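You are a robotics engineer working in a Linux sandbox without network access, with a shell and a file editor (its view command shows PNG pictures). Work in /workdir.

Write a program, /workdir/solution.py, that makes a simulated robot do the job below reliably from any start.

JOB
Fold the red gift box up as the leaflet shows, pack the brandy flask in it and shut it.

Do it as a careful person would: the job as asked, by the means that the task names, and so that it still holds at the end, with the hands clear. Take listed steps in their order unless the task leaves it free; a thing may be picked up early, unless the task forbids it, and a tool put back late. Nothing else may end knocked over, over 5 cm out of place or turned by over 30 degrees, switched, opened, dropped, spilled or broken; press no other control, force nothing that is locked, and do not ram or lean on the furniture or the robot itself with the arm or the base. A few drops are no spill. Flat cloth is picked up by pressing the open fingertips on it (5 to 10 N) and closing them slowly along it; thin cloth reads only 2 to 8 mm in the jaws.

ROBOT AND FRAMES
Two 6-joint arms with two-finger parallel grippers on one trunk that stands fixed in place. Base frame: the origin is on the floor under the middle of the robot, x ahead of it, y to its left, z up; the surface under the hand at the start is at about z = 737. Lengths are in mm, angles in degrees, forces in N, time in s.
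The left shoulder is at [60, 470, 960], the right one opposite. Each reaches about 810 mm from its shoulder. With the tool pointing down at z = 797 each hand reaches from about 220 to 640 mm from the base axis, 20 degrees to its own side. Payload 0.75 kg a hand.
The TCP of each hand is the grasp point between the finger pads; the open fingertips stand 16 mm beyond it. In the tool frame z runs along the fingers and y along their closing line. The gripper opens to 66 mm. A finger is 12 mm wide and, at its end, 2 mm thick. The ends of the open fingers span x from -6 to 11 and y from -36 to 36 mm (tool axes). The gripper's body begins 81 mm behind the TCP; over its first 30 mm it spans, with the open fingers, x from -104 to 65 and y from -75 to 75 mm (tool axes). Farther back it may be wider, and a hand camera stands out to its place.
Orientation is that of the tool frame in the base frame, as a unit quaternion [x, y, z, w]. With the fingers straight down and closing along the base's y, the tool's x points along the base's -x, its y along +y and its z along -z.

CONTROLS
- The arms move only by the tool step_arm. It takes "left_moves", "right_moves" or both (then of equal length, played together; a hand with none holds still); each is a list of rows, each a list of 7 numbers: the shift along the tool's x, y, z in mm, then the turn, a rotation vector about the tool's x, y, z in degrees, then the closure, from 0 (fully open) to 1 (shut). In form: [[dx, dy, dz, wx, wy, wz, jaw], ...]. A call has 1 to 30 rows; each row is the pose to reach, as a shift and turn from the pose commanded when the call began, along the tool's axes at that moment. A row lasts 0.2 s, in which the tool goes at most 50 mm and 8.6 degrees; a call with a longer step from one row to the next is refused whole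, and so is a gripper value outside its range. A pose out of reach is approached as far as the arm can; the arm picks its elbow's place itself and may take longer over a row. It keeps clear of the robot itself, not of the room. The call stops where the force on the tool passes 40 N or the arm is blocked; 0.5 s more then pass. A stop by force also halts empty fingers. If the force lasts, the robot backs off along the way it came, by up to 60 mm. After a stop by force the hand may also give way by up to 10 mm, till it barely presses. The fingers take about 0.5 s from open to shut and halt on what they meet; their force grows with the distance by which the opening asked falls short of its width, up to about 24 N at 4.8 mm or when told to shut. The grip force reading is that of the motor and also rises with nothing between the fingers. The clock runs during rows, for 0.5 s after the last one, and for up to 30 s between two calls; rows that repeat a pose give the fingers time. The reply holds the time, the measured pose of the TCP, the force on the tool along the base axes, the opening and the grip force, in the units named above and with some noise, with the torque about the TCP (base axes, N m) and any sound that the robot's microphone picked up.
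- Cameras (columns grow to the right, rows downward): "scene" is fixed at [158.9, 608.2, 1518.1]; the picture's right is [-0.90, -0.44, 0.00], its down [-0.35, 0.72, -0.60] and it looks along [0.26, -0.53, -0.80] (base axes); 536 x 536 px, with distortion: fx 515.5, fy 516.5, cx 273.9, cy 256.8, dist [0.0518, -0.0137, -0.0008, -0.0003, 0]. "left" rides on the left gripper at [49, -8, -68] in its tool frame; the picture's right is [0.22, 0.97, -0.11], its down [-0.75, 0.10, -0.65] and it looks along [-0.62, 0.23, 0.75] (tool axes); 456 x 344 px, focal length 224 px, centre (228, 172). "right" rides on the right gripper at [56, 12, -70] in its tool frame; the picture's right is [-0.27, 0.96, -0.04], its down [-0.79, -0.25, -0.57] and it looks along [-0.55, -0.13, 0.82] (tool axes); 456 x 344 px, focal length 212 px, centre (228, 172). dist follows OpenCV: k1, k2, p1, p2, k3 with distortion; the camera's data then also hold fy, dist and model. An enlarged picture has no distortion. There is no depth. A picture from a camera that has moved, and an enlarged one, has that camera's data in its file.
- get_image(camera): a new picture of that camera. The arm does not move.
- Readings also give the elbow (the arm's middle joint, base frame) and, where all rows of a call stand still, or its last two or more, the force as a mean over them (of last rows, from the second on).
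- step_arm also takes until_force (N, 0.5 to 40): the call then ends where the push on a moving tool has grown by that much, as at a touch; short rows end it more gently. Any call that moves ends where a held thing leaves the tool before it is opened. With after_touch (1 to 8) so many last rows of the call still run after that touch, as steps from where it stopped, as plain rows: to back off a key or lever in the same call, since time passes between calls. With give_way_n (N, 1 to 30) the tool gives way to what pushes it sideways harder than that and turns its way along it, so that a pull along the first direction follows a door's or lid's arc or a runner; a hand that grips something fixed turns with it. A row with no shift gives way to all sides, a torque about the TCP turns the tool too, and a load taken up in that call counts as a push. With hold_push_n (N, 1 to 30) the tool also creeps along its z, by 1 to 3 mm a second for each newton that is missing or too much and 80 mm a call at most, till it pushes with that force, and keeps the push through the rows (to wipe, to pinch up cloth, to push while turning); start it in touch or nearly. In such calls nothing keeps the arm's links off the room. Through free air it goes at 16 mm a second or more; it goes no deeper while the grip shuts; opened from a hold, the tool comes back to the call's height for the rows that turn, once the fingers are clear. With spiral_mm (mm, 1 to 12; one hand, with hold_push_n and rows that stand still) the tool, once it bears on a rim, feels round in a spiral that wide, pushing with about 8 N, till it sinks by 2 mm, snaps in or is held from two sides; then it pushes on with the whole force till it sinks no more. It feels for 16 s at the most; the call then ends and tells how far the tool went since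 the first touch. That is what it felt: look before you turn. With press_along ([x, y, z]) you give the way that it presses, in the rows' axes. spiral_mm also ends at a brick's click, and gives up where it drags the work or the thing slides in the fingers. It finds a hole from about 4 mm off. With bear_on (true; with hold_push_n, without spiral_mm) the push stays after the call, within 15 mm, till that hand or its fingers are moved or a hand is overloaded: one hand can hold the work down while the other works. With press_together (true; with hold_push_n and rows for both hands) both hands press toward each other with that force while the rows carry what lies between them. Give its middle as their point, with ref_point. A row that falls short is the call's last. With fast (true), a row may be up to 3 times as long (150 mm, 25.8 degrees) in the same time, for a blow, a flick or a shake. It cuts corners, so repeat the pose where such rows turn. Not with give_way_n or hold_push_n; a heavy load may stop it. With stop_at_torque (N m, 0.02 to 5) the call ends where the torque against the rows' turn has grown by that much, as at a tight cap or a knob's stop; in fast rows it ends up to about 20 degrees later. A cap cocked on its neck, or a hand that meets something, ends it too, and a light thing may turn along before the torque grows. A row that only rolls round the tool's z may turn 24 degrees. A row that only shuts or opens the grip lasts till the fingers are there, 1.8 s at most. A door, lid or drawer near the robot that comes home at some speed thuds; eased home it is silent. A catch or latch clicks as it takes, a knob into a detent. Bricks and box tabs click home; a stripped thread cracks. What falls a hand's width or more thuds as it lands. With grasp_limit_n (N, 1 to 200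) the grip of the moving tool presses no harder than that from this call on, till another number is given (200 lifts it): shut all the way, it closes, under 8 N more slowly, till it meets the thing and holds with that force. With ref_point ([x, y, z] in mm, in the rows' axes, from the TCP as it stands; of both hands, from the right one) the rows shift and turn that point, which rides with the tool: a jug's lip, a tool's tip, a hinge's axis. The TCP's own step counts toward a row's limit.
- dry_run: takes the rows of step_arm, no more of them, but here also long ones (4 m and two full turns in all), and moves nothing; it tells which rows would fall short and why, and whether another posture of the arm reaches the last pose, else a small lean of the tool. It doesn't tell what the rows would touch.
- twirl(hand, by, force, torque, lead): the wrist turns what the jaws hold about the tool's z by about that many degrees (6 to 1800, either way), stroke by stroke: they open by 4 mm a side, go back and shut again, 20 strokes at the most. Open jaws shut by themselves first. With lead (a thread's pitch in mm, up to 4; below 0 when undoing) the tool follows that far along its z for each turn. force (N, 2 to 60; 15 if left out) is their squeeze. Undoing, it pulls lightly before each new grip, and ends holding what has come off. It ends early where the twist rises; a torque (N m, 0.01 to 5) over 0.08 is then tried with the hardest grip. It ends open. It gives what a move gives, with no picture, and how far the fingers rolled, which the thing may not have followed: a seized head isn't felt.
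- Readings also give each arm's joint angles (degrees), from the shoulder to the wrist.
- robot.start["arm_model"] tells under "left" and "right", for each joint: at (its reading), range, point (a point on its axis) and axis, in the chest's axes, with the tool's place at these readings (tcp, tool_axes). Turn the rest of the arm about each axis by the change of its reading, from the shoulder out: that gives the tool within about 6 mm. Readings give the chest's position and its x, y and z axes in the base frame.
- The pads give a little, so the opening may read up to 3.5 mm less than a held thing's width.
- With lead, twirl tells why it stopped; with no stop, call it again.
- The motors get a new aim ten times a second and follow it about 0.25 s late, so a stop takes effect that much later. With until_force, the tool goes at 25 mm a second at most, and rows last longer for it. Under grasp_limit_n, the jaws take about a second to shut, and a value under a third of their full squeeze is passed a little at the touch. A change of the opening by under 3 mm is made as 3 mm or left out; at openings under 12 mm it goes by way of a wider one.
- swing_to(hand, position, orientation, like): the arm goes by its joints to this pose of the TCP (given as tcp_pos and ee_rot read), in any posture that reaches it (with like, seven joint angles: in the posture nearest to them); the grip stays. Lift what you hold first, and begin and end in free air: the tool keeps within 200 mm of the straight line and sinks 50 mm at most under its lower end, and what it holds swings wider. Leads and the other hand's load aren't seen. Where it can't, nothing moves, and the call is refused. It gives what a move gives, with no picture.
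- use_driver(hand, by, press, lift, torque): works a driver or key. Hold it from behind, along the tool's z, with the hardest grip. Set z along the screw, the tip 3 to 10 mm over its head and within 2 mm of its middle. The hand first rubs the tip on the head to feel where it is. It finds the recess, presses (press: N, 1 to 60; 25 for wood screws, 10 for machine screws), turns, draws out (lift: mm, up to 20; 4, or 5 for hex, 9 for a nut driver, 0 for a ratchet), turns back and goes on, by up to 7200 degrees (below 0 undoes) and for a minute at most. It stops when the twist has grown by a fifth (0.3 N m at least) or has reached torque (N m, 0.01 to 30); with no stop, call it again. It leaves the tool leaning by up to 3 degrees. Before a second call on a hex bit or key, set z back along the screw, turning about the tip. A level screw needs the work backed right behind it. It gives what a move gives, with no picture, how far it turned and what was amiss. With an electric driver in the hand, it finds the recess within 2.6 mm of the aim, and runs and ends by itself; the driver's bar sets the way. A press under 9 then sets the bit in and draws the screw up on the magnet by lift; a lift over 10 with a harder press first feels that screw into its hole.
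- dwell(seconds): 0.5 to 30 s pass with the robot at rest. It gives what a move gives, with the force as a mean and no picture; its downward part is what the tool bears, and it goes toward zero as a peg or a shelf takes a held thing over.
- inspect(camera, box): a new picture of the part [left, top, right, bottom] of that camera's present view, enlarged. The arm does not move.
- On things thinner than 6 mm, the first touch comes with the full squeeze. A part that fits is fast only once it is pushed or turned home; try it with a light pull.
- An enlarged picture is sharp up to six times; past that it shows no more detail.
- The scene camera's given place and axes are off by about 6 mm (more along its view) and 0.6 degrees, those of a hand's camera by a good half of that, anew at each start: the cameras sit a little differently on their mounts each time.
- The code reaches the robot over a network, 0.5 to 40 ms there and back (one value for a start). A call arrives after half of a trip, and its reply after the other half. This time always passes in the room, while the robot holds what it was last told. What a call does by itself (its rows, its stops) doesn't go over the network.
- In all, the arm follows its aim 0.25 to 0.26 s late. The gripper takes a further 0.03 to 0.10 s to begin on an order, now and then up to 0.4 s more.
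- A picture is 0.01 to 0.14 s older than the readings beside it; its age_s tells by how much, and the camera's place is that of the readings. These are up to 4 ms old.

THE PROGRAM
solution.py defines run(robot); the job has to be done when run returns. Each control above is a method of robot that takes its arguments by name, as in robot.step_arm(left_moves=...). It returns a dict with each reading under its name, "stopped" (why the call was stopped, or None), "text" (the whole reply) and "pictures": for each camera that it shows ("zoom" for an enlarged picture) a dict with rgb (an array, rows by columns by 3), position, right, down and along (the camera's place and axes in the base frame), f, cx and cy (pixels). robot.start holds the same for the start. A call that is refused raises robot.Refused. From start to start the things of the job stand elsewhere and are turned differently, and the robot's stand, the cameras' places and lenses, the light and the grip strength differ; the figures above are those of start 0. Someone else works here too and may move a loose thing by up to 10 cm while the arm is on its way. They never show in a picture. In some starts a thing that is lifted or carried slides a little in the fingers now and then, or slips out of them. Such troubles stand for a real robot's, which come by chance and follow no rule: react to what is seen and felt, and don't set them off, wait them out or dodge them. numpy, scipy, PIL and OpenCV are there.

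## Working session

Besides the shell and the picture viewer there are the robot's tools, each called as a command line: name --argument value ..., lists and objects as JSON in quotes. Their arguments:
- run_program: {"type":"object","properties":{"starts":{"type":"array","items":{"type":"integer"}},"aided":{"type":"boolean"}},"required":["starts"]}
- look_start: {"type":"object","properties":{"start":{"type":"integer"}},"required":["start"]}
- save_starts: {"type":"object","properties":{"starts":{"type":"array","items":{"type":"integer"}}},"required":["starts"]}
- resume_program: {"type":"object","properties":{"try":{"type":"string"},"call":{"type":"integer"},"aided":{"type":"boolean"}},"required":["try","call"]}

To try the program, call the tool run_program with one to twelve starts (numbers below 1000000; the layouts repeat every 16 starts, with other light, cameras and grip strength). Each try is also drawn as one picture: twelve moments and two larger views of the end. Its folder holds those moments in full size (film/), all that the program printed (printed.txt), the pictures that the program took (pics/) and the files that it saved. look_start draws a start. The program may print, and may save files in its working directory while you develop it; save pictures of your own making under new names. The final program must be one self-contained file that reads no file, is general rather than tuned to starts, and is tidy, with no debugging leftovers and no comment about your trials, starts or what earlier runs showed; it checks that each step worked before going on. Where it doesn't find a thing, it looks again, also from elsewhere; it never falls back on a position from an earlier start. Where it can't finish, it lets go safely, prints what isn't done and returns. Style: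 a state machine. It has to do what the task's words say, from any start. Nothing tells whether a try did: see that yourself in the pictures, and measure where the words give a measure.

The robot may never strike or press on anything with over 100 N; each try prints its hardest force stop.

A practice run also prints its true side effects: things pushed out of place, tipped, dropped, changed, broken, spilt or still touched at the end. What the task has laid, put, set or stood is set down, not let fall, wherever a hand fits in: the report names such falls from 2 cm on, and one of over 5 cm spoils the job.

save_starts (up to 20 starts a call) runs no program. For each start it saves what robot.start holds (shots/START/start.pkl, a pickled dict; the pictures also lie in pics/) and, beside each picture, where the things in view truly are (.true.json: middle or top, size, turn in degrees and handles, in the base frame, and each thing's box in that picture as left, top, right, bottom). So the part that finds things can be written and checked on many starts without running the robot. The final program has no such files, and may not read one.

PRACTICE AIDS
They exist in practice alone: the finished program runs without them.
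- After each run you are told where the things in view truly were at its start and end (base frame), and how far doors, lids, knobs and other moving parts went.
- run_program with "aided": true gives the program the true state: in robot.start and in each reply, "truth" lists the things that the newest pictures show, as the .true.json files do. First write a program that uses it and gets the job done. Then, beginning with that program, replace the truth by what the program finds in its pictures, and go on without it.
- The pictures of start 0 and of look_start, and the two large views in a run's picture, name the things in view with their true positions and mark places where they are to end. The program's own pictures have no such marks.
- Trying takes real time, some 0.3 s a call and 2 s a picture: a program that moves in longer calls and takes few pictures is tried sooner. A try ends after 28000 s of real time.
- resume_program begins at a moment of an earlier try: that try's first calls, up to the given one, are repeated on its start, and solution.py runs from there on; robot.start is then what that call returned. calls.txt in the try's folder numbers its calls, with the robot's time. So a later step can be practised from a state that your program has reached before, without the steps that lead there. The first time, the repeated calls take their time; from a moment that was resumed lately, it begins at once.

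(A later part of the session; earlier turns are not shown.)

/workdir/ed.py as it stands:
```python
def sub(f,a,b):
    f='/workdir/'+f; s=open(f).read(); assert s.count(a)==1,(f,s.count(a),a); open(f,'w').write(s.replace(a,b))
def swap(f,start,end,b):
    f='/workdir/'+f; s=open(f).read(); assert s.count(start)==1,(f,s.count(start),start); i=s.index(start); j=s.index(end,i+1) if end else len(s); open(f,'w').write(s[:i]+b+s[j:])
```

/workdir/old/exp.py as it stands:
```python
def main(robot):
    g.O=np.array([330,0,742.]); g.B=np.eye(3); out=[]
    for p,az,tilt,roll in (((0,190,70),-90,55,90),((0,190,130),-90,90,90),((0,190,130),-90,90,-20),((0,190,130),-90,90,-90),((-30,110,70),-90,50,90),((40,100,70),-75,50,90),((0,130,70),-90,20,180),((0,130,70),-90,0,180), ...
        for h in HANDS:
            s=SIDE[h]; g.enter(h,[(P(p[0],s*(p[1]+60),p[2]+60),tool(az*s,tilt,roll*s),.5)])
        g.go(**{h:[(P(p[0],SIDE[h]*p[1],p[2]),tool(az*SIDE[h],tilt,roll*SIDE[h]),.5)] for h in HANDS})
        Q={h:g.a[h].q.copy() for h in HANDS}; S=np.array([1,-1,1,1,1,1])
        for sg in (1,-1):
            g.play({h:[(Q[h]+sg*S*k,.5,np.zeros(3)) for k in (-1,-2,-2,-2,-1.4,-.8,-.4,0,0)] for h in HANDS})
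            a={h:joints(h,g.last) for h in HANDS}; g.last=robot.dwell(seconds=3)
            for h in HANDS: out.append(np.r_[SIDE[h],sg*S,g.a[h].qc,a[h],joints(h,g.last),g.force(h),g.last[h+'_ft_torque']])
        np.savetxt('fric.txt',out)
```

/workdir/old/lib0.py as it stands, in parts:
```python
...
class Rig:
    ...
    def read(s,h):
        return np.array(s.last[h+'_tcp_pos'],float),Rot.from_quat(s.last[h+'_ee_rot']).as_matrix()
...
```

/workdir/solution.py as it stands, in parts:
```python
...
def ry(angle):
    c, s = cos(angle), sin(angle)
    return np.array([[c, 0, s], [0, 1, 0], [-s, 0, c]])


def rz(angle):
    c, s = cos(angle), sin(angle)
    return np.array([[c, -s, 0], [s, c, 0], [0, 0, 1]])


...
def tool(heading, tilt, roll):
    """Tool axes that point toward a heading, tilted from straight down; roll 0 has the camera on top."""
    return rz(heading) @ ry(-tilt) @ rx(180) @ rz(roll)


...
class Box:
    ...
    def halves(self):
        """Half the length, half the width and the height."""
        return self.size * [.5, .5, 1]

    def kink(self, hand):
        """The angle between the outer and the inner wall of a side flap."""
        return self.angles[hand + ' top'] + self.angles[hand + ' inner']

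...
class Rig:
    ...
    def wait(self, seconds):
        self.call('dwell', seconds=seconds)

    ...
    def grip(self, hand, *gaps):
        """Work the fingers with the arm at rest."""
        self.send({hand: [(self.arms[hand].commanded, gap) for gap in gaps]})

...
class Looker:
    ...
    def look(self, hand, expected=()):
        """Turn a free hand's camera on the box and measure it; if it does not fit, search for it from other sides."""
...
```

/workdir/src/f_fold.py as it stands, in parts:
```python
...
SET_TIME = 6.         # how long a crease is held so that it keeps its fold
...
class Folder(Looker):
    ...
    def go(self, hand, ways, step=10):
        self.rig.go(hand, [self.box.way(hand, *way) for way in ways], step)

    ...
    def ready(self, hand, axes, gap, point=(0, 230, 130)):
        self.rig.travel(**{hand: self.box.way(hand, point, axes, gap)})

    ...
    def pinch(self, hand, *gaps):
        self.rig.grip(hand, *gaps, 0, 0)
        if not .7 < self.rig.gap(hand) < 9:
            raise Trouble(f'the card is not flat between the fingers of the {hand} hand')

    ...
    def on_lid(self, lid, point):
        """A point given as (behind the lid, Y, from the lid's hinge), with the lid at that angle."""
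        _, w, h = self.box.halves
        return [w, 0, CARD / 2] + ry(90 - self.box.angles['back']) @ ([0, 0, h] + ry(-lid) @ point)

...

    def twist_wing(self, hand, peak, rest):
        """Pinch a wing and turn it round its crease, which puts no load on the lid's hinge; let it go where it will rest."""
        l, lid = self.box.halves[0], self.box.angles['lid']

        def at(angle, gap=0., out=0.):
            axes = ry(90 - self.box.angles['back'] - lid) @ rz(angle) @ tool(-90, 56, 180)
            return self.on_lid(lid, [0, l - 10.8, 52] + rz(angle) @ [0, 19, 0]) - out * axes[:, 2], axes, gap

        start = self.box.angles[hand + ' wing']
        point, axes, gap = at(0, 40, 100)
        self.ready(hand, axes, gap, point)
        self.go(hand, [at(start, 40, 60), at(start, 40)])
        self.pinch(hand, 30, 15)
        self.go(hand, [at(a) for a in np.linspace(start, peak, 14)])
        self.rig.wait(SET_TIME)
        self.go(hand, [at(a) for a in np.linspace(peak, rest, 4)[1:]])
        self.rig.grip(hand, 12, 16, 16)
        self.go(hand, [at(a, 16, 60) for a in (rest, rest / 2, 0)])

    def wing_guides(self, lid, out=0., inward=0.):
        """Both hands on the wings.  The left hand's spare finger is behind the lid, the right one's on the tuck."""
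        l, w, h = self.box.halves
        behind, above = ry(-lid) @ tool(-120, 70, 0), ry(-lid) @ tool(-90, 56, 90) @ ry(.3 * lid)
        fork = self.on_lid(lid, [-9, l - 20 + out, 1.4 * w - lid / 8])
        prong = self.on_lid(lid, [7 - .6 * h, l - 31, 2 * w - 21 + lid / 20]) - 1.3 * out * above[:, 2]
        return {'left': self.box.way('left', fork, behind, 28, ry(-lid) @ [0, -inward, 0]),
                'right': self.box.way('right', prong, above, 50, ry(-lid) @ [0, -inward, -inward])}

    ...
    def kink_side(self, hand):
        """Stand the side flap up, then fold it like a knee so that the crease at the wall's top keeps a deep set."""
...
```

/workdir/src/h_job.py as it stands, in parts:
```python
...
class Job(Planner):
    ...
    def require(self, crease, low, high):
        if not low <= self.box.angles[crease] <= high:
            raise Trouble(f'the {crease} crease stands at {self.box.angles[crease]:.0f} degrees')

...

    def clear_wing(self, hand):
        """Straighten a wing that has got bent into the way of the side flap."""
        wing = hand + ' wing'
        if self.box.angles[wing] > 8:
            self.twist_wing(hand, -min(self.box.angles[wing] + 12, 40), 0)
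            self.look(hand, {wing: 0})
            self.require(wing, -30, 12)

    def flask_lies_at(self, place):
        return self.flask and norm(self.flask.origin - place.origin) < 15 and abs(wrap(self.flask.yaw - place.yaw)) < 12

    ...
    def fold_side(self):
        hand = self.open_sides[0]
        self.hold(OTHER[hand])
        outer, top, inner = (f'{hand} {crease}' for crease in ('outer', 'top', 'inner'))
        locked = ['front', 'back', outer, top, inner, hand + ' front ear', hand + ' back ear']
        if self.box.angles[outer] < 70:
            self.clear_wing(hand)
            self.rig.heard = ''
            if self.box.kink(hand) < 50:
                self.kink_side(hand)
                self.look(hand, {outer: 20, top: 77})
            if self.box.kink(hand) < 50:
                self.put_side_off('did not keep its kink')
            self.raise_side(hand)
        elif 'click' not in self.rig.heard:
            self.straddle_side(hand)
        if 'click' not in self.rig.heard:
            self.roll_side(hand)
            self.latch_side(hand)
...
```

```bash
cd /workdir && cat src/c_motion.py && cat src/e_look.py && cat mk.py && cat lg.sh st.sh
```

```text
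# ---------------------------------------------------------------- moving

def blend(start, goal, t):
    """The waypoint a share t of the way from one to another."""
    return Way(start.tip + (goal.tip - start.tip) * t, start.axes @ turn(turn_between(start.axes, goal.axes) * t),
               start.gap + (goal.gap - start.gap) * t, start.push + (goal.push - start.push) * t)


class Arm:
    """One arm: the errors of its joint readings and the state of its soft servos."""

    def __init__(self, hand):
        self.hand = hand
        self.offsets = np.zeros(6)
        self.shift = np.zeros(3)
        self.droop = 0.           # how much lower the fingertips were felt to be than the camera made them
        self.target = None
        self.commanded = None
        self.heading = np.zeros(6)
        self.trim = np.zeros(6)
        self.push = np.zeros(3)
        self.gap = OPEN
        self.loaded = False
        self.adrift = False

    def pose(self, q):
        """Where the fingertips truly are at these joint readings."""
        tcp, axes = forward(self.hand, q + self.offsets)
        return tcp + axes @ TCP_TO_TIP + self.shift, axes

    def correct_height(self, miss):
        """Take in that the fingertips are that much lower than believed."""
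        droop = np.clip(self.droop + miss, -4, 8)
        self.shift[2] -= droop - self.droop
        self.droop = droop

    def solve(self, tip, axes):
        q = inverse(self.hand, tip - axes @ TCP_TO_TIP - self.shift, axes)
        if q is None or (q - self.offsets < JOINT_MIN).any() or (q - self.offsets > JOINT_MAX).any():
            raise Trouble(f'the {self.hand} hand cannot reach {np.round(tip)}')
        return q - self.offsets

    def ease(self, *ways):
        """How far a run of poses keeps from the arm's limits and the robot's frame; below zero it is to be avoided."""
        margins, joints = [], []
        for way in ways:
            q = inverse(self.hand, way.tip - way.axes @ TCP_TO_TIP - self.shift, way.axes)
            if q is None or (q - self.offsets < JOINT_MIN + 2).any() or (q - self.offsets > JOINT_MAX - 1).any():
                return -100.
            stretch = norm(way.tip - way.axes[:, 2] * (WRIST_TO_TCP + TCP_TO_TIP[2]) - shoulder(self.hand))
            joints.append(q - self.offsets)
            margins += [*(joints[-1] - JOINT_MIN - 5), *(JOINT_MAX - joints[-1] - 3), (540 - stretch) / 3,
                        beam_distance(hand_points(*way[:3])) - 12]
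        return min(margins) if np.abs(np.diff(joints, axis=0)).max(initial=0) < 150 else -100.

    def lead(self, previous, q, push):
        """The command that brings the joints to q and pushes, despite sag and friction."""
        self.heading = np.clip(self.heading + (q - previous) / .12, -1, 1)
        load = np.degrees(jacobian(self.hand, q + self.offsets).T @ push / 1000 / SERVO_STIFFNESS)
        return q - sag(self.hand, q) + SERVO_FRICTION * self.heading + self.trim + load


class Rig:
    """Moves both arms along waypoints."""

    def __init__(self, robot):
        self.robot = robot
        self.reading = robot.start
        self.arms = {hand: Arm(hand) for hand in HANDS}
        self.heard = ''

    def call(self, name, **arguments):
        try:
            reply = getattr(self.robot, name)(**arguments)
        except self.robot.Refused as refusal:
            raise Trouble(f'{name} was refused: {refusal}') from refusal
        self.reading = {**self.reading, **reply}
        self.heard += reply.get('text', '')
        return reply

    def joints(self, hand):
        return read_joints(hand, self.reading)

    def gap(self, hand):
        return self.reading[hand + '_finger_gap']

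    def now(self, hand):
        return Way(*self.arms[hand].pose(self.joints(hand)), self.gap(hand))

    def aim(self, hand):
        arm = self.arms[hand]
        return Way(*arm.pose(arm.target), arm.gap, arm.push)

    def bulk(self, hand):
        """Clouds of points whose hulls enclose the arm; the last ten are the fingers."""
        joints = chain(hand, self.joints(hand) + self.arms[hand].offsets)[2][1:4, None] + 30 * BLOCK_GRID
        return [np.vstack(joints[:2]), np.vstack(joints[1:]), *hand_points(*self.now(hand)[:3]).reshape(-1, len(BLOCK_GRID), 3)]

    def wait(self, seconds):
        self.call('dwell', seconds=seconds)

    def swing(self, hand, q):
        """Go by the joints; afterwards the commanded pose is known exactly."""
        tcp, axes = forward(hand, q)
        self.call('swing_to', hand=hand, position=tcp.tolist(),
                  orientation=Rotation.from_matrix(axes).as_quat().tolist(),
                  like=np.insert(q * joint_signs(hand), 2, 0).tolist())
        arm = self.arms[hand]
        arm.commanded, arm.target, arm.push, arm.adrift = q, self.joints(hand), np.zeros(3), False

    def play(self, paths):
        """Run equally long lists of (joints, gap, push), one for each moving hand."""
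        commands = {hand: [] for hand in paths}
        previous = {hand: self.joints(hand) for hand in paths}
        last = {hand: self.arms[hand].commanded for hand in paths}
        for steps in zip(*paths.values()):
            goals, parts = {}, 1
            for hand, (q, gap, push) in zip(paths, steps):
                goals[hand] = self.arms[hand].lead(previous[hand], q, push), gap
                previous[hand] = q
                a, b = forward(hand, last[hand]), forward(hand, goals[hand][0])
                parts = max(parts, 1 + int(max(norm(a[0] - b[0]) / 45, norm(turn_between(a[1], b[1])) / 7.8)))
            for hand, (goal, gap) in goals.items():
                commands[hand] += [(q, gap) for q in np.linspace(last[hand], goal, parts + 1)[1:]]
                last[hand] = goal
        self.send(commands)
        for hand, path in paths.items():
            self.arms[hand].target, _, self.arms[hand].push = path[-1]

    def send(self, commands):
        """Send lists of (joints, gap) in as many calls as it takes."""
        while any(commands.values()):
            done = self.step({hand: rows[:30] for hand, rows in commands.items()})
            commands = {hand: rows[done:] for hand, rows in commands.items()}

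    def step(self, commands):
        """Make one call and tell how many rows it got through."""
        moves = {}
        for hand, rows in commands.items():
            start, start_axes = forward(hand, self.arms[hand].commanded)
            moves[hand + '_moves'] = []
            for q, gap in rows:
                tcp, axes = forward(hand, q)
                row = np.r_[(tcp - start) @ start_axes, turn_between(start_axes, axes), np.clip(1 - gap / OPEN, 0, 1)]
                moves[hand + '_moves'].append(row.tolist())
        reply = self.call('step_arm', **moves)
        early = re.search(r'(?:stopped in|out of reach.*?) row (\d+)', f"{reply['stopped']} {reply['text']}")
        done = min(int(early[1]), len(rows)) if early else len(rows)
        for hand, rows in commands.items():
            self.arms[hand].commanded, self.arms[hand].gap = rows[done - 1]
        if reply['stopped']:
            self.recover(reply['stopped'], any(self.arms[hand].loaded for hand in commands))
        elif early:
            self.give_up('a pose was out of reach', commands)
        elif self.gone_slack():
            self.recover()
        return done

    def strain(self, hand):
        """The force with which the arm must be pulling toward its commanded pose."""
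        q = self.joints(hand)
        torques = np.radians(self.arms[hand].commanded + sag(hand, q) - q) * SERVO_STIFFNESS
        return norm(np.linalg.lstsq(jacobian(hand, q).T / 1000, torques, rcond=None)[0])

    def gone_slack(self):
        """Whether both arms have stopped pulling as after a stop, though none was told."""
        return all(norm(self.reading[hand + '_ft_force']) < 3.5 for hand in HANDS) and max(map(self.strain, HANDS)) > 12

    def give_up(self, reason, hands):
        for hand in hands:
            arm = self.arms[hand]
            arm.target, arm.push, arm.adrift = self.joints(hand), np.zeros(3), True
        raise Trouble(reason)

    def recover(self, stop=None, loaded=False):
        """A stop leaves both arms commanded to stay where they are; a flap sliding off the fingers is no reason for one."""
        wanted = {hand: arm.commanded for hand, arm in self.arms.items()}
        for hand, arm in self.arms.items():
            arm.commanded, arm.adrift = self.joints(hand) - sag(hand, self.joints(hand)), True
        if stop and (loaded or 'left the tool' not in stop):
            self.give_up(stop, HANDS)
        self.send({hand: [(q, arm.gap) for q in np.linspace(arm.commanded, wanted[hand], 5)[1:]]
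                   for hand, arm in self.arms.items()})

    def move(self, step, **ways):
        """Go straight from waypoint to waypoint, at most `step` mm a row; the hands keep in time."""
        paths = {hand: [] for hand in ways}
        here = {hand: self.aim(hand) for hand in ways}
        for goals in zip(*ways.values()):
            goals = dict(zip(ways, goals))
            turns = {hand: turn_between(here[hand].axes, goals[hand].axes) for hand in ways}
            rows = 1 + int(max(max(norm(goal.tip - here[hand].tip) / step, norm(turns[hand]) / 6,
                                   norm(goal.push - here[hand].push) / 2) for hand, goal in goals.items()) - 1e-6)
            for hand, goal in goals.items():
                for t in np.arange(1, rows + 1) / rows:
                    way = blend(here[hand], goal, t)
                    paths[hand].append((self.arms[hand].solve(way.tip, way.axes), way.gap, way.push))
            here = goals
        self.play(paths)

    def go(self, hand, ways, step=10):
        self.move(step, **{hand: ways})

    def grip(self, hand, *gaps):
        """Work the fingers with the arm at rest."""
        self.send({hand: [(self.arms[hand].commanded, gap) for gap in gaps]})

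    def travel(self, **goals):
        """Go through free air, evenly in the joints; an arm that ends up astray is given its command anew."""
        for hand in goals:
            if self.arms[hand].adrift:
                self.swing(hand, self.arms[hand].commanded)
        ends = {hand: self.arms[hand].solve(goal.tip, goal.axes) for hand, goal in goals.items()}
        rows = 2 + int(max(np.max(np.abs(q - self.arms[hand].target) / [4, 4, 4, 7, 7, 7]) for hand, q in ends.items()))
        self.unsettle(*goals)
        self.play({hand: [(q, goals[hand].gap, np.zeros(3)) for q in np.linspace(self.arms[hand].target, end, rows)[1:]]
                   for hand, end in ends.items()})
        for hand, goal in goals.items():
            if norm(self.now(hand).tip - goal.tip) > 7:
                self.swing(hand, self.arms[hand].commanded)

    def unsettle(self, *hands):
        """Drop the corrections of the last settling, which hold only for its pose and push."""
        for hand in hands:
            self.arms[hand].trim = np.zeros(6)

    def settle(self, *hands):
        """Take out what is left between the targets and the readings."""
        arms = {hand: self.arms[hand] for hand in hands}
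        for attempt in range(3):
            if all(norm(self.now(hand).tip - self.aim(hand).tip) < 1.2 for hand in hands):
                break
            for hand, arm in arms.items():
                arm.trim = np.clip(arm.trim + .7 * (attempt > 0) * (arm.target - self.joints(hand)), -1.5, 1.5)
            self.play({hand: [(arm.target, arm.gap, arm.push)] for hand, arm in arms.items()})

# ---------------------------------------------------------------- looking

WHOLE_TABLE = np.array([425, 25, TABLE_Z]) + BLOCK_GRID * [275, 425, 0]
RESTING = {'left': np.array([25., -15, 105, 0, 90, 0]), 'right': np.array([15., -15, 105, 0, 90, 0])}
# heading, tilt, roll and distance of the camera's line of sight
TABLE_STATIONS = ((0, 15, 0, 400), (-90, 15, 0, 400))
BLANK_STATIONS = ((-90, 5, -40, 330), (-100, 30, 0, 240), (-80, 50, 0, 340), (-110, 50, 50, 320), (-60, 35, 60, 300),
                  (-90, 5, 90, 220), (-90, 30, 90, 380), (-90, 55, 100, 350), (-100, 50, 180, 320), (-70, 25, 160, 260))
BOX_STATIONS = (((-78, 42, 0, 380), (-60, 42, 0, 400), (-60, 55, 30, 480), (-78, 25, 0, 400)),
                ((-60, 42, 0, 420), (-78, 42, 0, 420), (-60, 55, 30, 480), (-78, 25, 0, 400)),
                ((-95, 50, 0, 400), (-60, 55, 30, 480), (-78, 25, 0, 400)))


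class Looker:
    """Keeps what is believed about the things on the table up to date."""

    def __init__(self, robot):
        self.rig = Rig(robot)
        self.eyes = {camera: Eye(camera, robot.start, self.rig.arms.get(camera)) for camera in (*HANDS, 'scene')}
        self.first_views = [self.view(camera, robot.start['pictures'][camera]) for camera in self.eyes]
        self.box = self.flask = self.leaflet = self.table = None
        self.loose = [crease for crease in CREASES if crease.endswith(('outer', 'inner'))]

    def view(self, camera, picture):
        """A picture just taken, without the parts that the arms hide."""
        view = self.eyes[camera].view(picture, self.rig.joints(camera) if camera in HANDS else None)
        for hand in HANDS:
            view.hide(self.rig.bulk(hand)[-10 if hand == camera else 0:])
        return view

    def picture(self, camera, points=None):
        """A new view; given some points, it is enlarged on them."""
        box = None if points is None else self.eyes[camera].frame(self.rig.joints(camera) if camera in HANDS else None, points)
        if box is None:
            return self.view(camera, self.rig.call('get_image', camera=camera)['pictures'][camera])
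        return self.view(camera, self.rig.call('inspect', camera=camera, box=box)['pictures']['zoom'])

    def viewpoint(self, hand, target, heading, tilt, roll, distance):
        """A pose from which the hand's camera sees the target past the fingers, kept over the near part of the table."""
        side = SIDE[hand]
        spot = target * [1, side, 1] - distance * tool(heading, tilt, 0)[:, 2]
        spot = np.clip(spot, [260, -20, TABLE_Z + 200], [380, 420, TABLE_Z + 400]) * [1, side, 1]
        eye = self.eyes[hand]
        axes = tool(side * heading, tilt, side * roll)
        axes = Rotation.align_vectors([target - spot], [axes @ eye.sight])[0].as_matrix() @ axes
        return Way(spot + axes @ (TCP_TO_TIP - eye.mount[0]), axes, OPEN)

    def rest(self, *hands):
        self.rig.travel(**{hand: Way(*self.rig.arms[hand].pose(RESTING[hand]), OPEN) for hand in hands})

    def tour(self, hand):
        """Pictures of the blank and the table from many postures of one arm."""
        middle = self.box.origin + rz(self.box.yaw) @ [40, 0, 0]
        own_side = np.array([380., 230. * SIDE[hand], TABLE_Z])
        views = []
        for target, stations in ((own_side, TABLE_STATIONS), (middle, BLANK_STATIONS)):
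            for station in stations:
                way = self.viewpoint(hand, target, *station)
                if self.rig.arms[hand].ease(way) > 0:
                    self.rig.travel(**{hand: way})
                    self.rig.wait(.5)
                    views.append(self.picture(hand))
                    if len(views) % 4 == 1:
                        views.append(self.picture('scene', middle + BLOCK_GRID * [230, 230, 0]))
        self.rest(hand)
        return views

    def survey(self):
        """Find everything on the table, and the robot's own errors with it."""
        for hand in HANDS:
            self.rig.swing(hand, RESTING[hand])
        views = [self.picture('scene', WHOLE_TABLE)]
        self.box = find_blank(views + self.first_views) or find_blank(self.look_round())
        if self.box is None:
            raise Trouble('the flat box was not found')
        views += self.tour('left') + self.tour('right')
        self.box, misses = calibrate(views, self.eyes, self.box)
        for camera, eye in self.eyes.items():
            if sum(view.eye is eye and np.sum(np.abs(miss) < 1) > 40 for view, miss in misses.items()) < (5 if eye.arm else 1):
                raise Trouble(f'the pictures of the {camera} camera do not agree')
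        z = self.box.origin[2]
        self.flask, self.leaflet = find_flask(views, z), find_leaflet(views, z)
        self.table = find_table(views, self.box, self.leaflet)

    def look_round(self):
        """Pictures of the whole table from both hands."""
        views = []
        for hand in HANDS:
            for x, y in ((300, 250), (550, 250), (550, 0), (300, 0)):
                self.face(hand, np.array([x, y * SIDE[hand], TABLE_Z]), (-60, 30, 0, 400), (-90, 30, 0, 400))
                views.append(self.picture(hand))
            self.rest(hand)
        return views

    def face(self, hand, target, *stations):
        """Turn the hand's camera on the target from the first station that is within easy reach."""
        ways = [self.viewpoint(hand, target, *station) for station in stations]
        self.rig.travel(**{hand: max(ways, key=lambda way: min(self.rig.arms[hand].ease(way), 5))})
        self.rig.wait(.5)

    def measure(self, views, expected):
        """The box as the views show it, or None if it does not fit them."""
        for unsure, strictness in ((expected, 6), (self.loose, 1.2)):
            box = measure_box(views, self.box.folded(expected), self.loose, unsure)
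            seen, missed = agreement(views, box)
            if seen > 40 + strictness * missed:
                return box
        return None

    def glance(self, expected=(), cameras=(*HANDS, 'scene')):
        """Measure the box with the arms where they are; the creases named should now stand at about those angles."""
        points = self.box.folded(expected).rim().points
        box = self.measure([self.picture(camera, points) for camera in cameras], dict(expected))
        self.box = box or self.box.folded(expected)
        return box is not None

    def look(self, hand, expected=()):
        """Turn a free hand's camera on the box and measure it; if it does not fit, search for it from other sides."""
        for stations in BOX_STATIONS:
            self.face(hand, self.box.origin + self.box.side_axes(hand) @ [20, 20, self.box.angles['back'] / 2], *stations)
            if self.glance(expected, (hand, 'scene')):
                return
            self.box = search_box([self.picture(hand), self.picture('scene', WHOLE_TABLE)], self.box)
            expected = {crease: self.box.angles[crease] for crease in (*self.loose, *dict(expected))}
        raise Trouble('the box was not recognised')

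    def glance_at_flask(self, hand):
        """Measure the flask's place finely from where the hand is; it is None if it is not about there."""
        self.rig.wait(.5)
        self.flask = find_flask([self.picture(hand)], self.box.origin[2], self.flask)

    def look_at_flask(self, hand):
        """Find the flask again from above, however it may have been turned."""
        self.face(hand, self.flask.origin, (-90, 5, 0, 300), (-60, 15, 0, 300), (-90, 30, 0, 340))
        views, z = [self.picture(hand)], self.box.origin[2]
        rough = find_flask(views, z)
        self.flask = rough and find_flask(views, z, rough)

"""python mk.py -> final build;  python mk.py dev [truth] [stop=STATE] [RUN_startN:CALL]"""
import sys,glob,base64
A=sys.argv[1:]; D=([a[4:] for a in A if a.startswith('src=')]+['src'])[0]; s=''.join(open(f).read() for f in sorted(glob.glob(D+'/*.py')))
if A:
    r=None; stop='-'; mt=3
    for a in A:
        if a.startswith('stop='): stop=a[5:]
        elif a.startswith('max='): mt=int(a[4:])
        elif ':' in a: d,n=a.split(':'); r=base64.b64encode(open(f'runs/{d}/mark_{n}.pkl','rb').read()).decode()
    s+=open('dev.py').read()+open('exp.py').read()+f'SNAP={"snap" in A}\nMAXT={mt}\nRESUME={r!r}\nSTOP={stop!r}\nUSE_TRUTH={"truth" in A}\n'
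open('solution.py','w').write(s.rstrip()+'\n')
n=$(ls -d runs/* | tail -1 | cut -c6-8); for d in runs/${1:-$n}_start${2:-*}; do echo "== $d"; grep -v "left the tool\|N'\]$" $d/log.txt | sed 's/stops so far: [0-9]*, the hardest at//; s/(the readings are.*//; s/the force on the tool passed its limit//' | cut -c1-170 | awk '/^#/{printf "%s %s; ", $1, $NF; next} {print}'; echo; done
# bash st.sh RUN_startN FROM TO : rows of full.txt
awk -v a=$2 -v b=$3 '/^[0-9]/{n=$1} n>=a&&n<=b' runs/$1/full.txt | grep -v "^#\|look\|N.\]$" | sed 's/stopped in //; s/; the commanded.*//; s/the force on the tool passed its limit//' | cut -c1-${4:-125}
```

```bash
cd /workdir && cat src/b_model.py && cat exp_probe.py
```

```text
# ---------------------------------------------------------------- the box

CARD = 3.
USUAL_SIZE = (185., 102., 50.)
Panel = namedtuple('Panel', 'parent hinge outward outline')


@lru_cache(16)
def cut_net(length, width, height):
    """The panels of the flat blank, parents first, with outlines in the box frame."""
    l, w = length / 2, width / 2
    wall_end, ear, wall_top = l - 3.1, w - 4.2, w + height
    outer, top, inner = l + height, l + height + 6.7, l + 2 * height + 4
    lid, lid_end, wing, tuck_end = width - 2.7, l - 10.8, height - 9.8, l - 15.8
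    tuck = wall_top + lid + height - 6
    ear_outline = [(w + 3.8, wall_end), (w + 3.8, wall_end + ear - 3.5), (w + 7.8, wall_end + ear),
                   (w + .63 * height, wall_end + ear), (wall_top - 3.4, wall_end + ear / 2),
                   (wall_top - 1.8, wall_end)]
    wing_shape = ((0, 0), (.012, .16), (.047, .35), (.11, .51), (.195, .68), (.42, 1), (.755, 1))
    wing_outline = [(wall_top + 3.3 + a * lid, lid_end + b * wing) for a, b in wing_shape]
    wing_outline.append((wall_top + lid - 6.5, lid_end))
    tuck_outline = [(wall_top + lid, tuck_end)]
    tuck_outline += [(tuck - 22 + 22 * sin(a), tuck_end - 22 + 22 * cos(a)) for a in (0, 30, 60, 90)]
    front_outline = [(11 - wall_top, 2), (7.5 - wall_top, 8), (-wall_top, 11.5), (-wall_top, wall_end),
                     (-w, wall_end)]

    def whole(half):
        return half + [(x, -y) for x, y in half[::-1]]

    net = {'base': Panel(None, None, None, whole([(-w, l), (w, l)])),
           'front': Panel('base', (-w, 0), (-1, 0), whole(front_outline)),
           'back': Panel('base', (w, 0), (1, 0), whole([(w, wall_end), (wall_top, wall_end)])),
           'lid': Panel('back', (wall_top, 0), (1, 0), whole([(wall_top, lid_end), (wall_top + lid, lid_end)])),
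           'tuck': Panel('lid', (wall_top + lid, 0), (1, 0), whole(tuck_outline))}
    for hand, s in SIDE.items():
        for name, parent, hinge, outline in (
                ('front ear', 'front', wall_end, [(-x, y) for x, y in ear_outline]),
                ('back ear', 'back', wall_end, ear_outline),
                ('wing', 'lid', lid_end, wing_outline),
                ('outer', 'base', l, [(w, l), (w + 1.6, l + 6), (w + 1.6, outer), (-w - 1.6, outer),
                                      (-w - 1.6, l + 6), (-w, l)]),
                ('top', hand + ' outer', outer, [(w - 2.4, outer), (w - 2.4, top), (2.4 - w, top), (2.4 - w, outer)]),
                ('inner', hand + ' top', top, [(w - 2.4, top), (w - 5.8, inner), (5.8 - w, inner), (2.4 - w, top)])):
            net[f'{hand} {name}'] = Panel(parent, (0, s * hinge), (0, s), [(x, s * y) for x, y in outline])
    return net


def fold_net(net, angles):
    """For each panel, the turn and shift that take its flat outline to its folded place."""
    places = {}
    for name, panel in net.items():
        if panel.parent is None:
            places[name] = np.eye(3), UP * CARD / 2
            continue
        axes, shift = places[panel.parent]
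        angle = angles[name]
        fold = ry(-angle * panel.outward[0]) if panel.outward[0] else rx(angle * panel.outward[1])
        hinge = np.array([*panel.hinge, 0.])
        places[name] = axes @ fold, shift + axes @ (hinge - fold @ hinge)
    return places


@lru_cache(16)
def net_bounds(*size):
    """For each panel, the lines that bound it: inside is where (x, y, 1) times each of them is negative."""
    net = cut_net(*size)
    lines = np.tile([0., 0., -1.], (len(net), 10, 1))
    for panel_lines, panel in zip(lines, net.values()):
        hull = ConvexHull(panel.outline).equations
        panel_lines[:len(hull)] = hull
    return lines


def on_blank(size, x, y):
    points = np.stack([x, y, np.ones_like(x)], -1)
    return np.any([(points @ lines.T).max(-1) <= 0 for lines in net_bounds(*size)], 0)


@lru_cache(16)
def net_rim(*size):
    """Points all round each flat panel: its number, the point, the outward direction and whether the card is cut there."""
    rows = []
    for number, (panel, usual) in enumerate(zip(cut_net(*size).values(), cut_net(*USUAL_SIZE).values())):
        corners = np.array(panel.outline)
        sides = np.roll(corners, -1, 0) - corners
        winding = np.sign(np.sum(corners[:, 0] * sides[:, 1] - corners[:, 1] * sides[:, 0]))
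        for corner, side, count in zip(corners, sides, norm(np.roll(usual.outline, -1, 0) - usual.outline) // 7):
            outward = winding * side[::-1] * [1, -1] / norm(side)
            rows += [(number, *(corner + side * (i + .5) / count), 0, *outward, 0) for i in range(int(count))]
    numbers, points, outward = np.split(np.array(rows), [1, 4], 1)
    return np.int32(numbers[:, 0]), points, outward, ~on_blank(size, *(points + outward).T[:2])


CREASES = tuple(cut_net(*USUAL_SIZE))[1:]
Rim = namedtuple('Rim', 'panels points outward normals cut')
Way = namedtuple('Way', 'tip axes gap push', defaults=(np.zeros(3),))


class Box:
    """What is believed about the box: its place, its size and the angle of each crease."""

    def __init__(self, origin, yaw, size, angles=()):
        self.origin = np.array(origin, float)
        self.yaw = float(yaw)
        self.size = np.array(size, float)
        self.angles = dict.fromkeys(CREASES, 0.) | dict(angles)

    def moved(self, x, y, yaw):
        return Box([x, y, self.origin[2]], yaw, self.size, self.angles)

    def folded(self, angles):
        return Box(self.origin, self.yaw, self.size, self.angles | dict(angles))

    @property
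    def halves(self):
        """Half the length, half the width and the height."""
        return self.size * [.5, .5, 1]

    def kink(self, hand):
        """The angle between the outer and the inner wall of a side flap."""
        return self.angles[hand + ' top'] + self.angles[hand + ' inner']

    def flap_lift(self, hand):
        """How high the end of a side flap stands off the table."""
        outer, top, inner = (self.angles[f'{hand} {crease}'] for crease in ('outer', 'top', 'inner'))
        return self.size[2] * (sin(outer) + sin(outer + top + inner))

    def places(self):
        """The axes and the origin of each folded panel in the base frame."""
        axes, shifts = zip(*fold_net(cut_net(*self.size), self.angles).values())
        return rz(self.yaw) @ np.array(axes), self.origin + np.array(shifts) @ rz(self.yaw).T

    def rim(self):
        panels, points, outward, cut = net_rim(*self.size)
        axes, shifts = (part[panels] for part in self.places())
        return Rim(panels, np.einsum('nij,nj->ni', axes, points) + shifts,
                   np.einsum('nij,nj->ni', axes, outward), axes[:, :, 2], cut)

    def hits(self, eye, points, own):
        """How far from the eye the ray to each point first meets a panel other than its own."""
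        axes, shifts = self.places()
        starts = (eye - shifts)[:, None] @ axes
        rays = (points - eye) / norm(points - eye)[:, None] @ axes
        lengths = -starts[..., 2] / (rays[..., 2] + 1e-9)
        spots = starts + rays * lengths[..., None] + UP
        met = ((spots @ net_bounds(*self.size).transpose(0, 2, 1)).max(2) < 0) & (lengths > 0)
        return np.where(met & (np.arange(len(axes))[:, None] != own), lengths, np.inf).min(0)

    def side_axes(self, hand):
        """The box's axes, mirrored so that Y points to that hand's side."""
        return rz(self.yaw) * [1, SIDE[hand], 1]

    def way(self, hand, point, axes, gap, push=(0, 0, 0)):
        """A waypoint from the terms of the left hand, mirrored for the right one."""
        side = self.side_axes(hand)
        return Way(self.origin + side @ point, side @ axes * [1, SIDE[hand], 1], gap, side @ push)

    def local(self, hand, point):
        return (point - self.origin) @ self.side_axes(hand)


def _first(s):
    for c in ('scene','left','right'):
        T,A=s.truth(); s.known={**s.known,**A}
        p=s.rig.now(c).tip+BLOCK_GRID*45 if c in HANDS else min((s.rig.now(h).tip for h in HANDS),key=lambda t:t[2])+BLOCK_GRID*[140,140,60]
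        s.picture(c,p); T,A=s.truth()
        if '' in T: s.box=s.box.moved(*s.true_place(T['']))
        log(c,s.box.origin,round(s.box.yaw),{ab(k):round(v) for k,v in A.items() if abs(v)>.5})
    log(s.status(),[(h,np.round(s.lower_tip(h),1).tolist(),s.rig.reading[h+'_ft_force']) for h in HANDS]); s.state=None
Dev.advance=_first
```

```bash
cd /workdir && cp -r src old/src_107 && cat > e.py <<'EOF'
from ed import *
swap('src/f_fold.py','    def twist_wing(','    def wing_guides(','''    def twist_wing(self, hand, peak, rest, lean=0):
        """Pinch a wing and turn it round its crease, the lid leaning back by so much; let it go where it will rest."""
        def at(angle, leaning, gap=0., out=0., push=0.):
            lid = self.box.angles['lid'] - leaning
            axes = ry(90 - self.box.angles['back'] - lid) @ rz(angle) @ tool(-90, 56, 180)
            point = self.on_lid(lid, [0, self.box.halves[0] - 10.8, 52] + rz(angle) @ [0, 19, 0])
            return point - out * axes[:, 2], axes, gap, (push, 0, 0)

        start, peak, rest = np.array([(self.box.angles[hand + ' wing'], 0), (peak, lean), (rest, .7 * lean)])
        point, axes, gap, _ = at(0, 0, 40, 100)
        self.ready(hand, axes, gap, point)
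        self.go(hand, [at(*start, 40, 60), at(*start, 40)])
        self.pinch(hand, 30, 15)
        self.go(hand, [at(*angles, push=angles[1] / 6) for angles in np.linspace(start, peak, 14)])
        self.rig.wait(SET_TIME)
        self.go(hand, [at(*angles) for angles in np.linspace(peak, rest, 4)[1:]])
        self.rig.grip(hand, 12, 16, 16)
        self.go(hand, [at(*rest * [share, 1], 16, 60) for share in (1, .5, 0)])

''')
swap('src/h_job.py','    def clear_wing(','    def flask_lies_at(','''    def clear_wing(self, hand):
        """Bend the lid and its wing back out of the side flap's way, if the wing is bent or the flap was held up before."""
        wing = hand + ' wing'
        bend = self.box.angles[wing]
        if bend > 8 or self.box.angles[hand + ' outer'] > 25 and self.box.angles['lid'] > -5:
            self.twist_wing(hand, -np.clip(1.3 * bend, 0, 40), 0, 22 if len(self.open_sides) == 1 else 0)
            self.look(hand, {wing: 0, 'lid': self.box.angles['lid'] - 6})
            self.require(wing, -30, 12)

''')
sub('src/h_job.py','''            self.clear_wing(hand)
            self.rig.heard = ''
            if self.box.kink(hand) < 50:
                self.kink_side(hand)''','''            self.rig.heard = ''
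            if self.box.kink(hand) < 50:
                self.clear_wing(hand)
                self.kink_side(hand)''')
EOF
python e.py && cat ed.py && python mk.py dev 103_start243:332 "stop=fold the left wing" && python -c "import ast;ast.parse(open('solution.py').read())" && bash lg.sh 103 243 | cut -c1-400 | tail -20; bash lg.sh 106 | cut -c1-300
```

```text
def sub(f,a,b):
    f='/workdir/'+f; s=open(f).read(); assert s.count(a)==1,(f,s.count(a),a); open(f,'w').write(s.replace(a,b))
def swap(f,start,end,b):
    f='/workdir/'+f; s=open(f).read(); assert s.count(start)==1,(f,s.count(start),start); i=s.index(start); j=s.index(end,i+1) if end else len(s); open(f,'w').write(s[:i]+b+s[j:])
   look27 NO FIT
   look28 NO FIT
#440 walls;    look29 NO FIT
   look30 NO FIT
  ASTRAY 457 right [-0.5, -0.0, -0.1, -0.9, -0.0, 0.6]
   look31 NO FIT
  TROUBLE 463 ['fold_side', 'hold', 'look'] the box was not recognised
   look32 NO FIT
   look33 NO FIT
   look34 NO FIT
#483 walls;    look35 NO FIT
  ASTRAY 490 right [-0.1, 0.0, -0.2, -1.9, -0.0, 1.4]
   look36 NO FIT
  ASTRAY 497 right [-0.1, -0.1, -0.2, -0.9, -0.1, 0.6]
   look37 NO FIT
  TROUBLE 503 ['fold_side', 'hold', 'look'] the box was not recognised
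   look38 NO FIT
   look39 NO FIT
   look40 NO FIT
#523 walls; 
== runs/106_start243
#332 walls;    look0 err [199   3] [-2.  1. -0.] tuck:7/1 lid:2/6 lw:11/17
  TROUBLE 378 ['fold_side', 'put_side_off'] the left side wall did not keep its kink
#389 walls;   TROUBLE 419 ['fold_side', 'put_side_off'] the left side wall did not keep its kink
#430 walls;   TROUBLE 460 ['fold_side', 'put_side_off'] the left side wall did not keep its kink
#471 walls; 
```

resume_program --try "103_start243" --call 332 --aided true

```text
start 243: the program ran to its end; ended at 1021 s after 85 calls; force stops 0; side effects: gift box front is still touched; picture: runs/108_start243/film.png
truly, at the start (base frame, mm): red gift box middle [276.0, 203.0, 743.0], turned -75.0 degrees; brandy flask middle [449.0, 6.0, 754.0], turned 12.0 degrees; red gift box inside top [280.0, 204.0, 745.0], turned -75.0 degrees; red gift box right inner wall middle [322.0, 35.0, 743.0], turned to -0.0 degrees (shut 90.0, open 0.0); red gift box right wall top middle [314.0, 63.0, 743.0], turned to -0.0 degrees (shut 90.0, open 0.0); red gift box right outer wall middle [306.0, 92.0, 743.0], turned to -0.0 degrees (shut 90.0, open 0.0); red gift box right front ear middle [228.0, 78.0, 743.0], turned to -0.0 degrees (shut 90.0, open 0.0); red gift box right back ear middle [381.0, 120.0, 743.0], turned to 0.0 degrees (shut 90.0, open 0.0); red gift box left back ear middle [323.0, 328.0, 743.0], turned to 0.0 degrees (shut 90.0, open 0.0); red gift box left inner wall middle [230.0, 372.0, 743.0], turned to -0.0 degrees (shut 90.0, open 0.0); red gift box left wall top middle [237.0, 343.0, 743.0], turned to -0.0 degrees (shut 90.0, open 0.0); red gift box left outer wall middle [245.0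, 314.0, 743.0], turned to -0.0 degrees (shut 90.0, open 0.0); red gift box front wall middle [199.0, 182.0, 743.0], turned to 0.0 degrees (shut 90.0, open 0.0); red gift box left lid wing middle [405.0, 339.0, 743.0], turned to 0.0 degrees (shut 90.0, open 0.0); red gift box right lid wing middle [456.0, 153.0, 743.0], turned to 0.0 degrees (shut 90.0, open 0.0); red gift box back wall middle [354.0, 225.0, 743.0], turned to -0.0 degrees (shut 90.0, open 0.0)
truly, at the end (base frame, mm): red gift box middle [354.0, 19.0, 743.0], turned -89.0 degrees; brandy flask middle [578.0, -245.0, 754.0], turned -4.0 degrees; red gift box inside top [359.0, 19.0, 745.0], turned -89.0 degrees; red gift box front wall middle [301.0, 17.0, 770.0], turned to 90.9 degrees (shut 90.0, open 0.0); red gift box right inner wall middle [356.0, -63.0, 771.0], turned to 88.0 degrees (shut 90.0, open 0.0); red gift box right wall top middle [357.0, -66.0, 797.0], turned to 91.2 degrees (shut 90.0, open 0.0); red gift box right outer wall middle [357.0, -70.0, 770.0], turned to 89.5 degrees (shut 90.0, open 0.0); red gift box back wall middle [408.0, 20.0, 770.0], turned to 89.3 degrees (shut 90.0, open 0.0); red gift box left front ear middle [322.0, 103.0, 768.0], turned to 89.5 degrees (shut 90.0, open 0.0); red gift box left inner wall middle [352.0, 100.0, 770.0], turned to 84.3 degrees (shut 90.0, open 0.0); red gift box left wall top middle [352.0, 104.0, 797.0], turned to 94.9 degrees (shut 90.0, open 0.0); red gift box left outer wall middle [352.0, 107.0, 770.0], turned to 89.5 degrees (shut 90.0, open 0.0); red gift box lid middle [437.0, 21.0, 840.0], turned to -32.8 degrees (shut 90.0, open 0.0); red gift box right lid wing middle [441.0, -76.0, 842.0], turned to 0.0 degrees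 (shut 90.0, open 0.0); red gift box tuck flap middle [451.0, 21.0, 902.0], turned to 72.1 degrees (shut 90.0, open 0.0); red gift box left lid wing middle [436.0, 117.0, 841.0], turned to -1.2 degrees (shut 90.0, open 0.0)
truly, parts that move: red gift box right inner wall turns from 90 (shut) to 0 (open) degrees: -0 at the start, -0 to 88 on the way, 88 at the end; red gift box right wall top turns from 90 (shut) to 0 (open) degrees: -0 at the start, -0 to 91.2 on the way, 91.2 at the end; red gift box right outer wall turns from 90 (shut) to 0 (open) degrees: -0 at the start, -0 to 89.5 on the way, 89.5 at the end; red gift box right front ear turns from 90 (shut) to 0 (open) degrees: -0 at the start, -0 to 89.5 on the way, 89.5 at the end; red gift box right back ear turns from 90 (shut) to 0 (open) degrees: 0 at the start, 0 to 89.4 on the way, 89.4 at the end; red gift box left back ear turns from 90 (shut) to 0 (open) degrees: 0 at the start, 0 to 90.1 on the way, 89.5 at the end; red gift box left inner wall turns from 90 (shut) to 0 (open) degrees: -0 at the start, -0 to 108.5 on the way, 84.3 at the end; red gift box left wall top turns from 90 (shut) to 0 (open) degrees: -0 at the start, -0 to 130.6 on the way, 94.9 at the end
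```

```bash
cd /workdir; bash lg.sh 108 | cut -c1-300; bash st.sh 108_start243 332 375 150
```

```text
== runs/108_start243
#332 walls;    look0 err [202   8] [-1.  1. -0.] tuck:8/1 lid:2/6 lw:11/17
  TEXT 384 ['heard: click']
   look4 err [73  5] [-0. -1. -1.] li:100/88
#400 tuck; #417 wing; 
333 withdraw+5 [ 1 -2 -0] t0 l -54,28,16 g2 F2 r -19,153,144 g40 F12
334 leave_front_wall+2 [ 1 -2 -0] t0 l -52,29,16 g19 F1 r -19,153,144 g40 F11
335 withdraw+5 [ 1 -2 -0] t0 l -78,138,136 g19 F8 r -19,153,144 g40 F11
341 ready+1 [ 1 -1 0] t0 r -59,180,178 g36 F7
342 ready+1 [ 1 -1 0] t0 r -54,165,155 g36 F8
343 take_front_wall+7 [ 1 -1 0] t0 r -54,34,27 g36 F5
344 take_front_wall+8 [ 1 -1 0] t0 r -54,33,26 g2 F6
345 take_front_wall+11 [ 0 -2 0] t0 r -55,35,27 g2 F5
346 pinch+1 [-1 -2 0] t1 r -56,34,27 g2 F6
347 take_front_wall+16 [ 2 -3 0] t1 r -53,34,28 g2 F9
348 bear_on_front_wall+3 [ 2 -1 0] t0 r -53,33,26 g2 F14
353 ready+1 [ 1 -1 -0] t0 l 46,179,163 g40 F8 r -54,33,26 g2 F13
354 twist_wing+11 [ 1 -1 -0] t0 l 44,97,107 g40 F7 r -54,33,26 g2 F13
355 pinch+1 [ 1 -1 -0] t0 l 45,96,107 g2 F6 r -54,33,26 g2 F14
356 twist_wing+13 back=84 lw=-20 lid=-11 [ 2 -1 -0] t0 l 82,96,103 g2 F14 r -54,33,26 g2 F11
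357 twist_wing+14 [ 2 -1 -0] t0 l 82,96,103 g2 F14 r -54,33,26 g2 F12
358 twist_wing+15 back=88 lw=1 lid=-8 [ 2 -1 -0] t0 l 65,97,106 g2 F12 r -54,33,26 g2 F14
359 twist_wing+16 lid=-1 [ 2 -1 -0] t0 l 64,97,107 g16 F0 r -54,33,26 g2 F13
360 twist_wing+17 [ 2 -1 -0] t0 l 70,145,138 g16 F11 r -54,33,26 g2 F12
365 ready+1 [ 1 -1 -0] t0 l -15,198,116 g66 F6 r -54,33,26 g2 F12
366 kink_side+9 [ 1 -1 -0] t0 l -16,193,41 g66 F7 r -54,33,26 g2 F13
367 kink_side+10 lo=60 [ 1 -1 -0] t0 l -14,87,56 g66 F13 r -54,33,26 g2 F13
368 kink_side+12 li=14 lo=88 lt=66 [ 1 -1 -0] t0 l -18,8,85 g40 F9 r -54,33,26 g2 F13
369 kink_side+12 lo=-0 lt=128 [ 1 -1 -0] t0 l -17,75,55 g39 F9 r -54,33,26 g2 F13
370 kink_side+15 lt=131 [ 1 -1 -0] t0 l -17,76,53 g40 F9 r -54,33,26 g2 F12
371 kink_side+16 li=6 lo=17 lt=76 [ 1 -1 -0] t0 l -15,176,135 g66 F8 r -54,33,26 g2 F13
```

```bash
cd /workdir && cat fk.sh; timeout 550 bash fk.sh 2>&1 | tail -20 | cut -c1-200; python mk.py && python -m pyflakes solution.py 2>&1 | head; wc -l solution.py; grep -n "open(\|log(\|truth" solution.py | head
```

```text
(python fake.py 0 1 2 3 4 5 6 7 > /tmp/f1.txt 2>&1) & python fake.py 8 9 10 11 12 13 14 15 > /tmp/f2.txt 2>&1; wait; cat /tmp/f1.txt /tmp/f2.txt | cut -d'|' -f1 | tail -n 16; sed -n 2p /tmp/f1.txt | cut -d'|' -f2
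           ~~~~~~~~~~~~~~~~~~~~~~~~~~~~~~~~~~~~~~^
        extended_frame_gen(), limit=limit, lookup_lines=lookup_lines,
        ^^^^^^^^^^^^^^^^^^^^^^^^^^^^^^^^^^^^^^^^^^^^^^^^^^^^^^^^^^^^^
        capture_locals=capture_locals)
        ^^^^^^^^^^^^^^^^^^^^^^^^^^^^^^
    f.line
    self._set_lines()
    ~~~~~~~~~~~~~~~^^
    line = linecache.getline(self.filename, lineno).rstrip()
           ~~~~~~~~~~~~~~~~~^^^^^^^^^^^^^^^^^^^^^^^
    lines = getlines(filename, module_globals)
RecursionError: maximum recursion depth exceeded
  File "/workdir/fake.py", line 50, in <module>
python3.13: No module named pyflakes
2066 solution.py
940:        lit, hue = rgb[..., 0] > view.dark, np.diff(np.log(rgb + 10))
```

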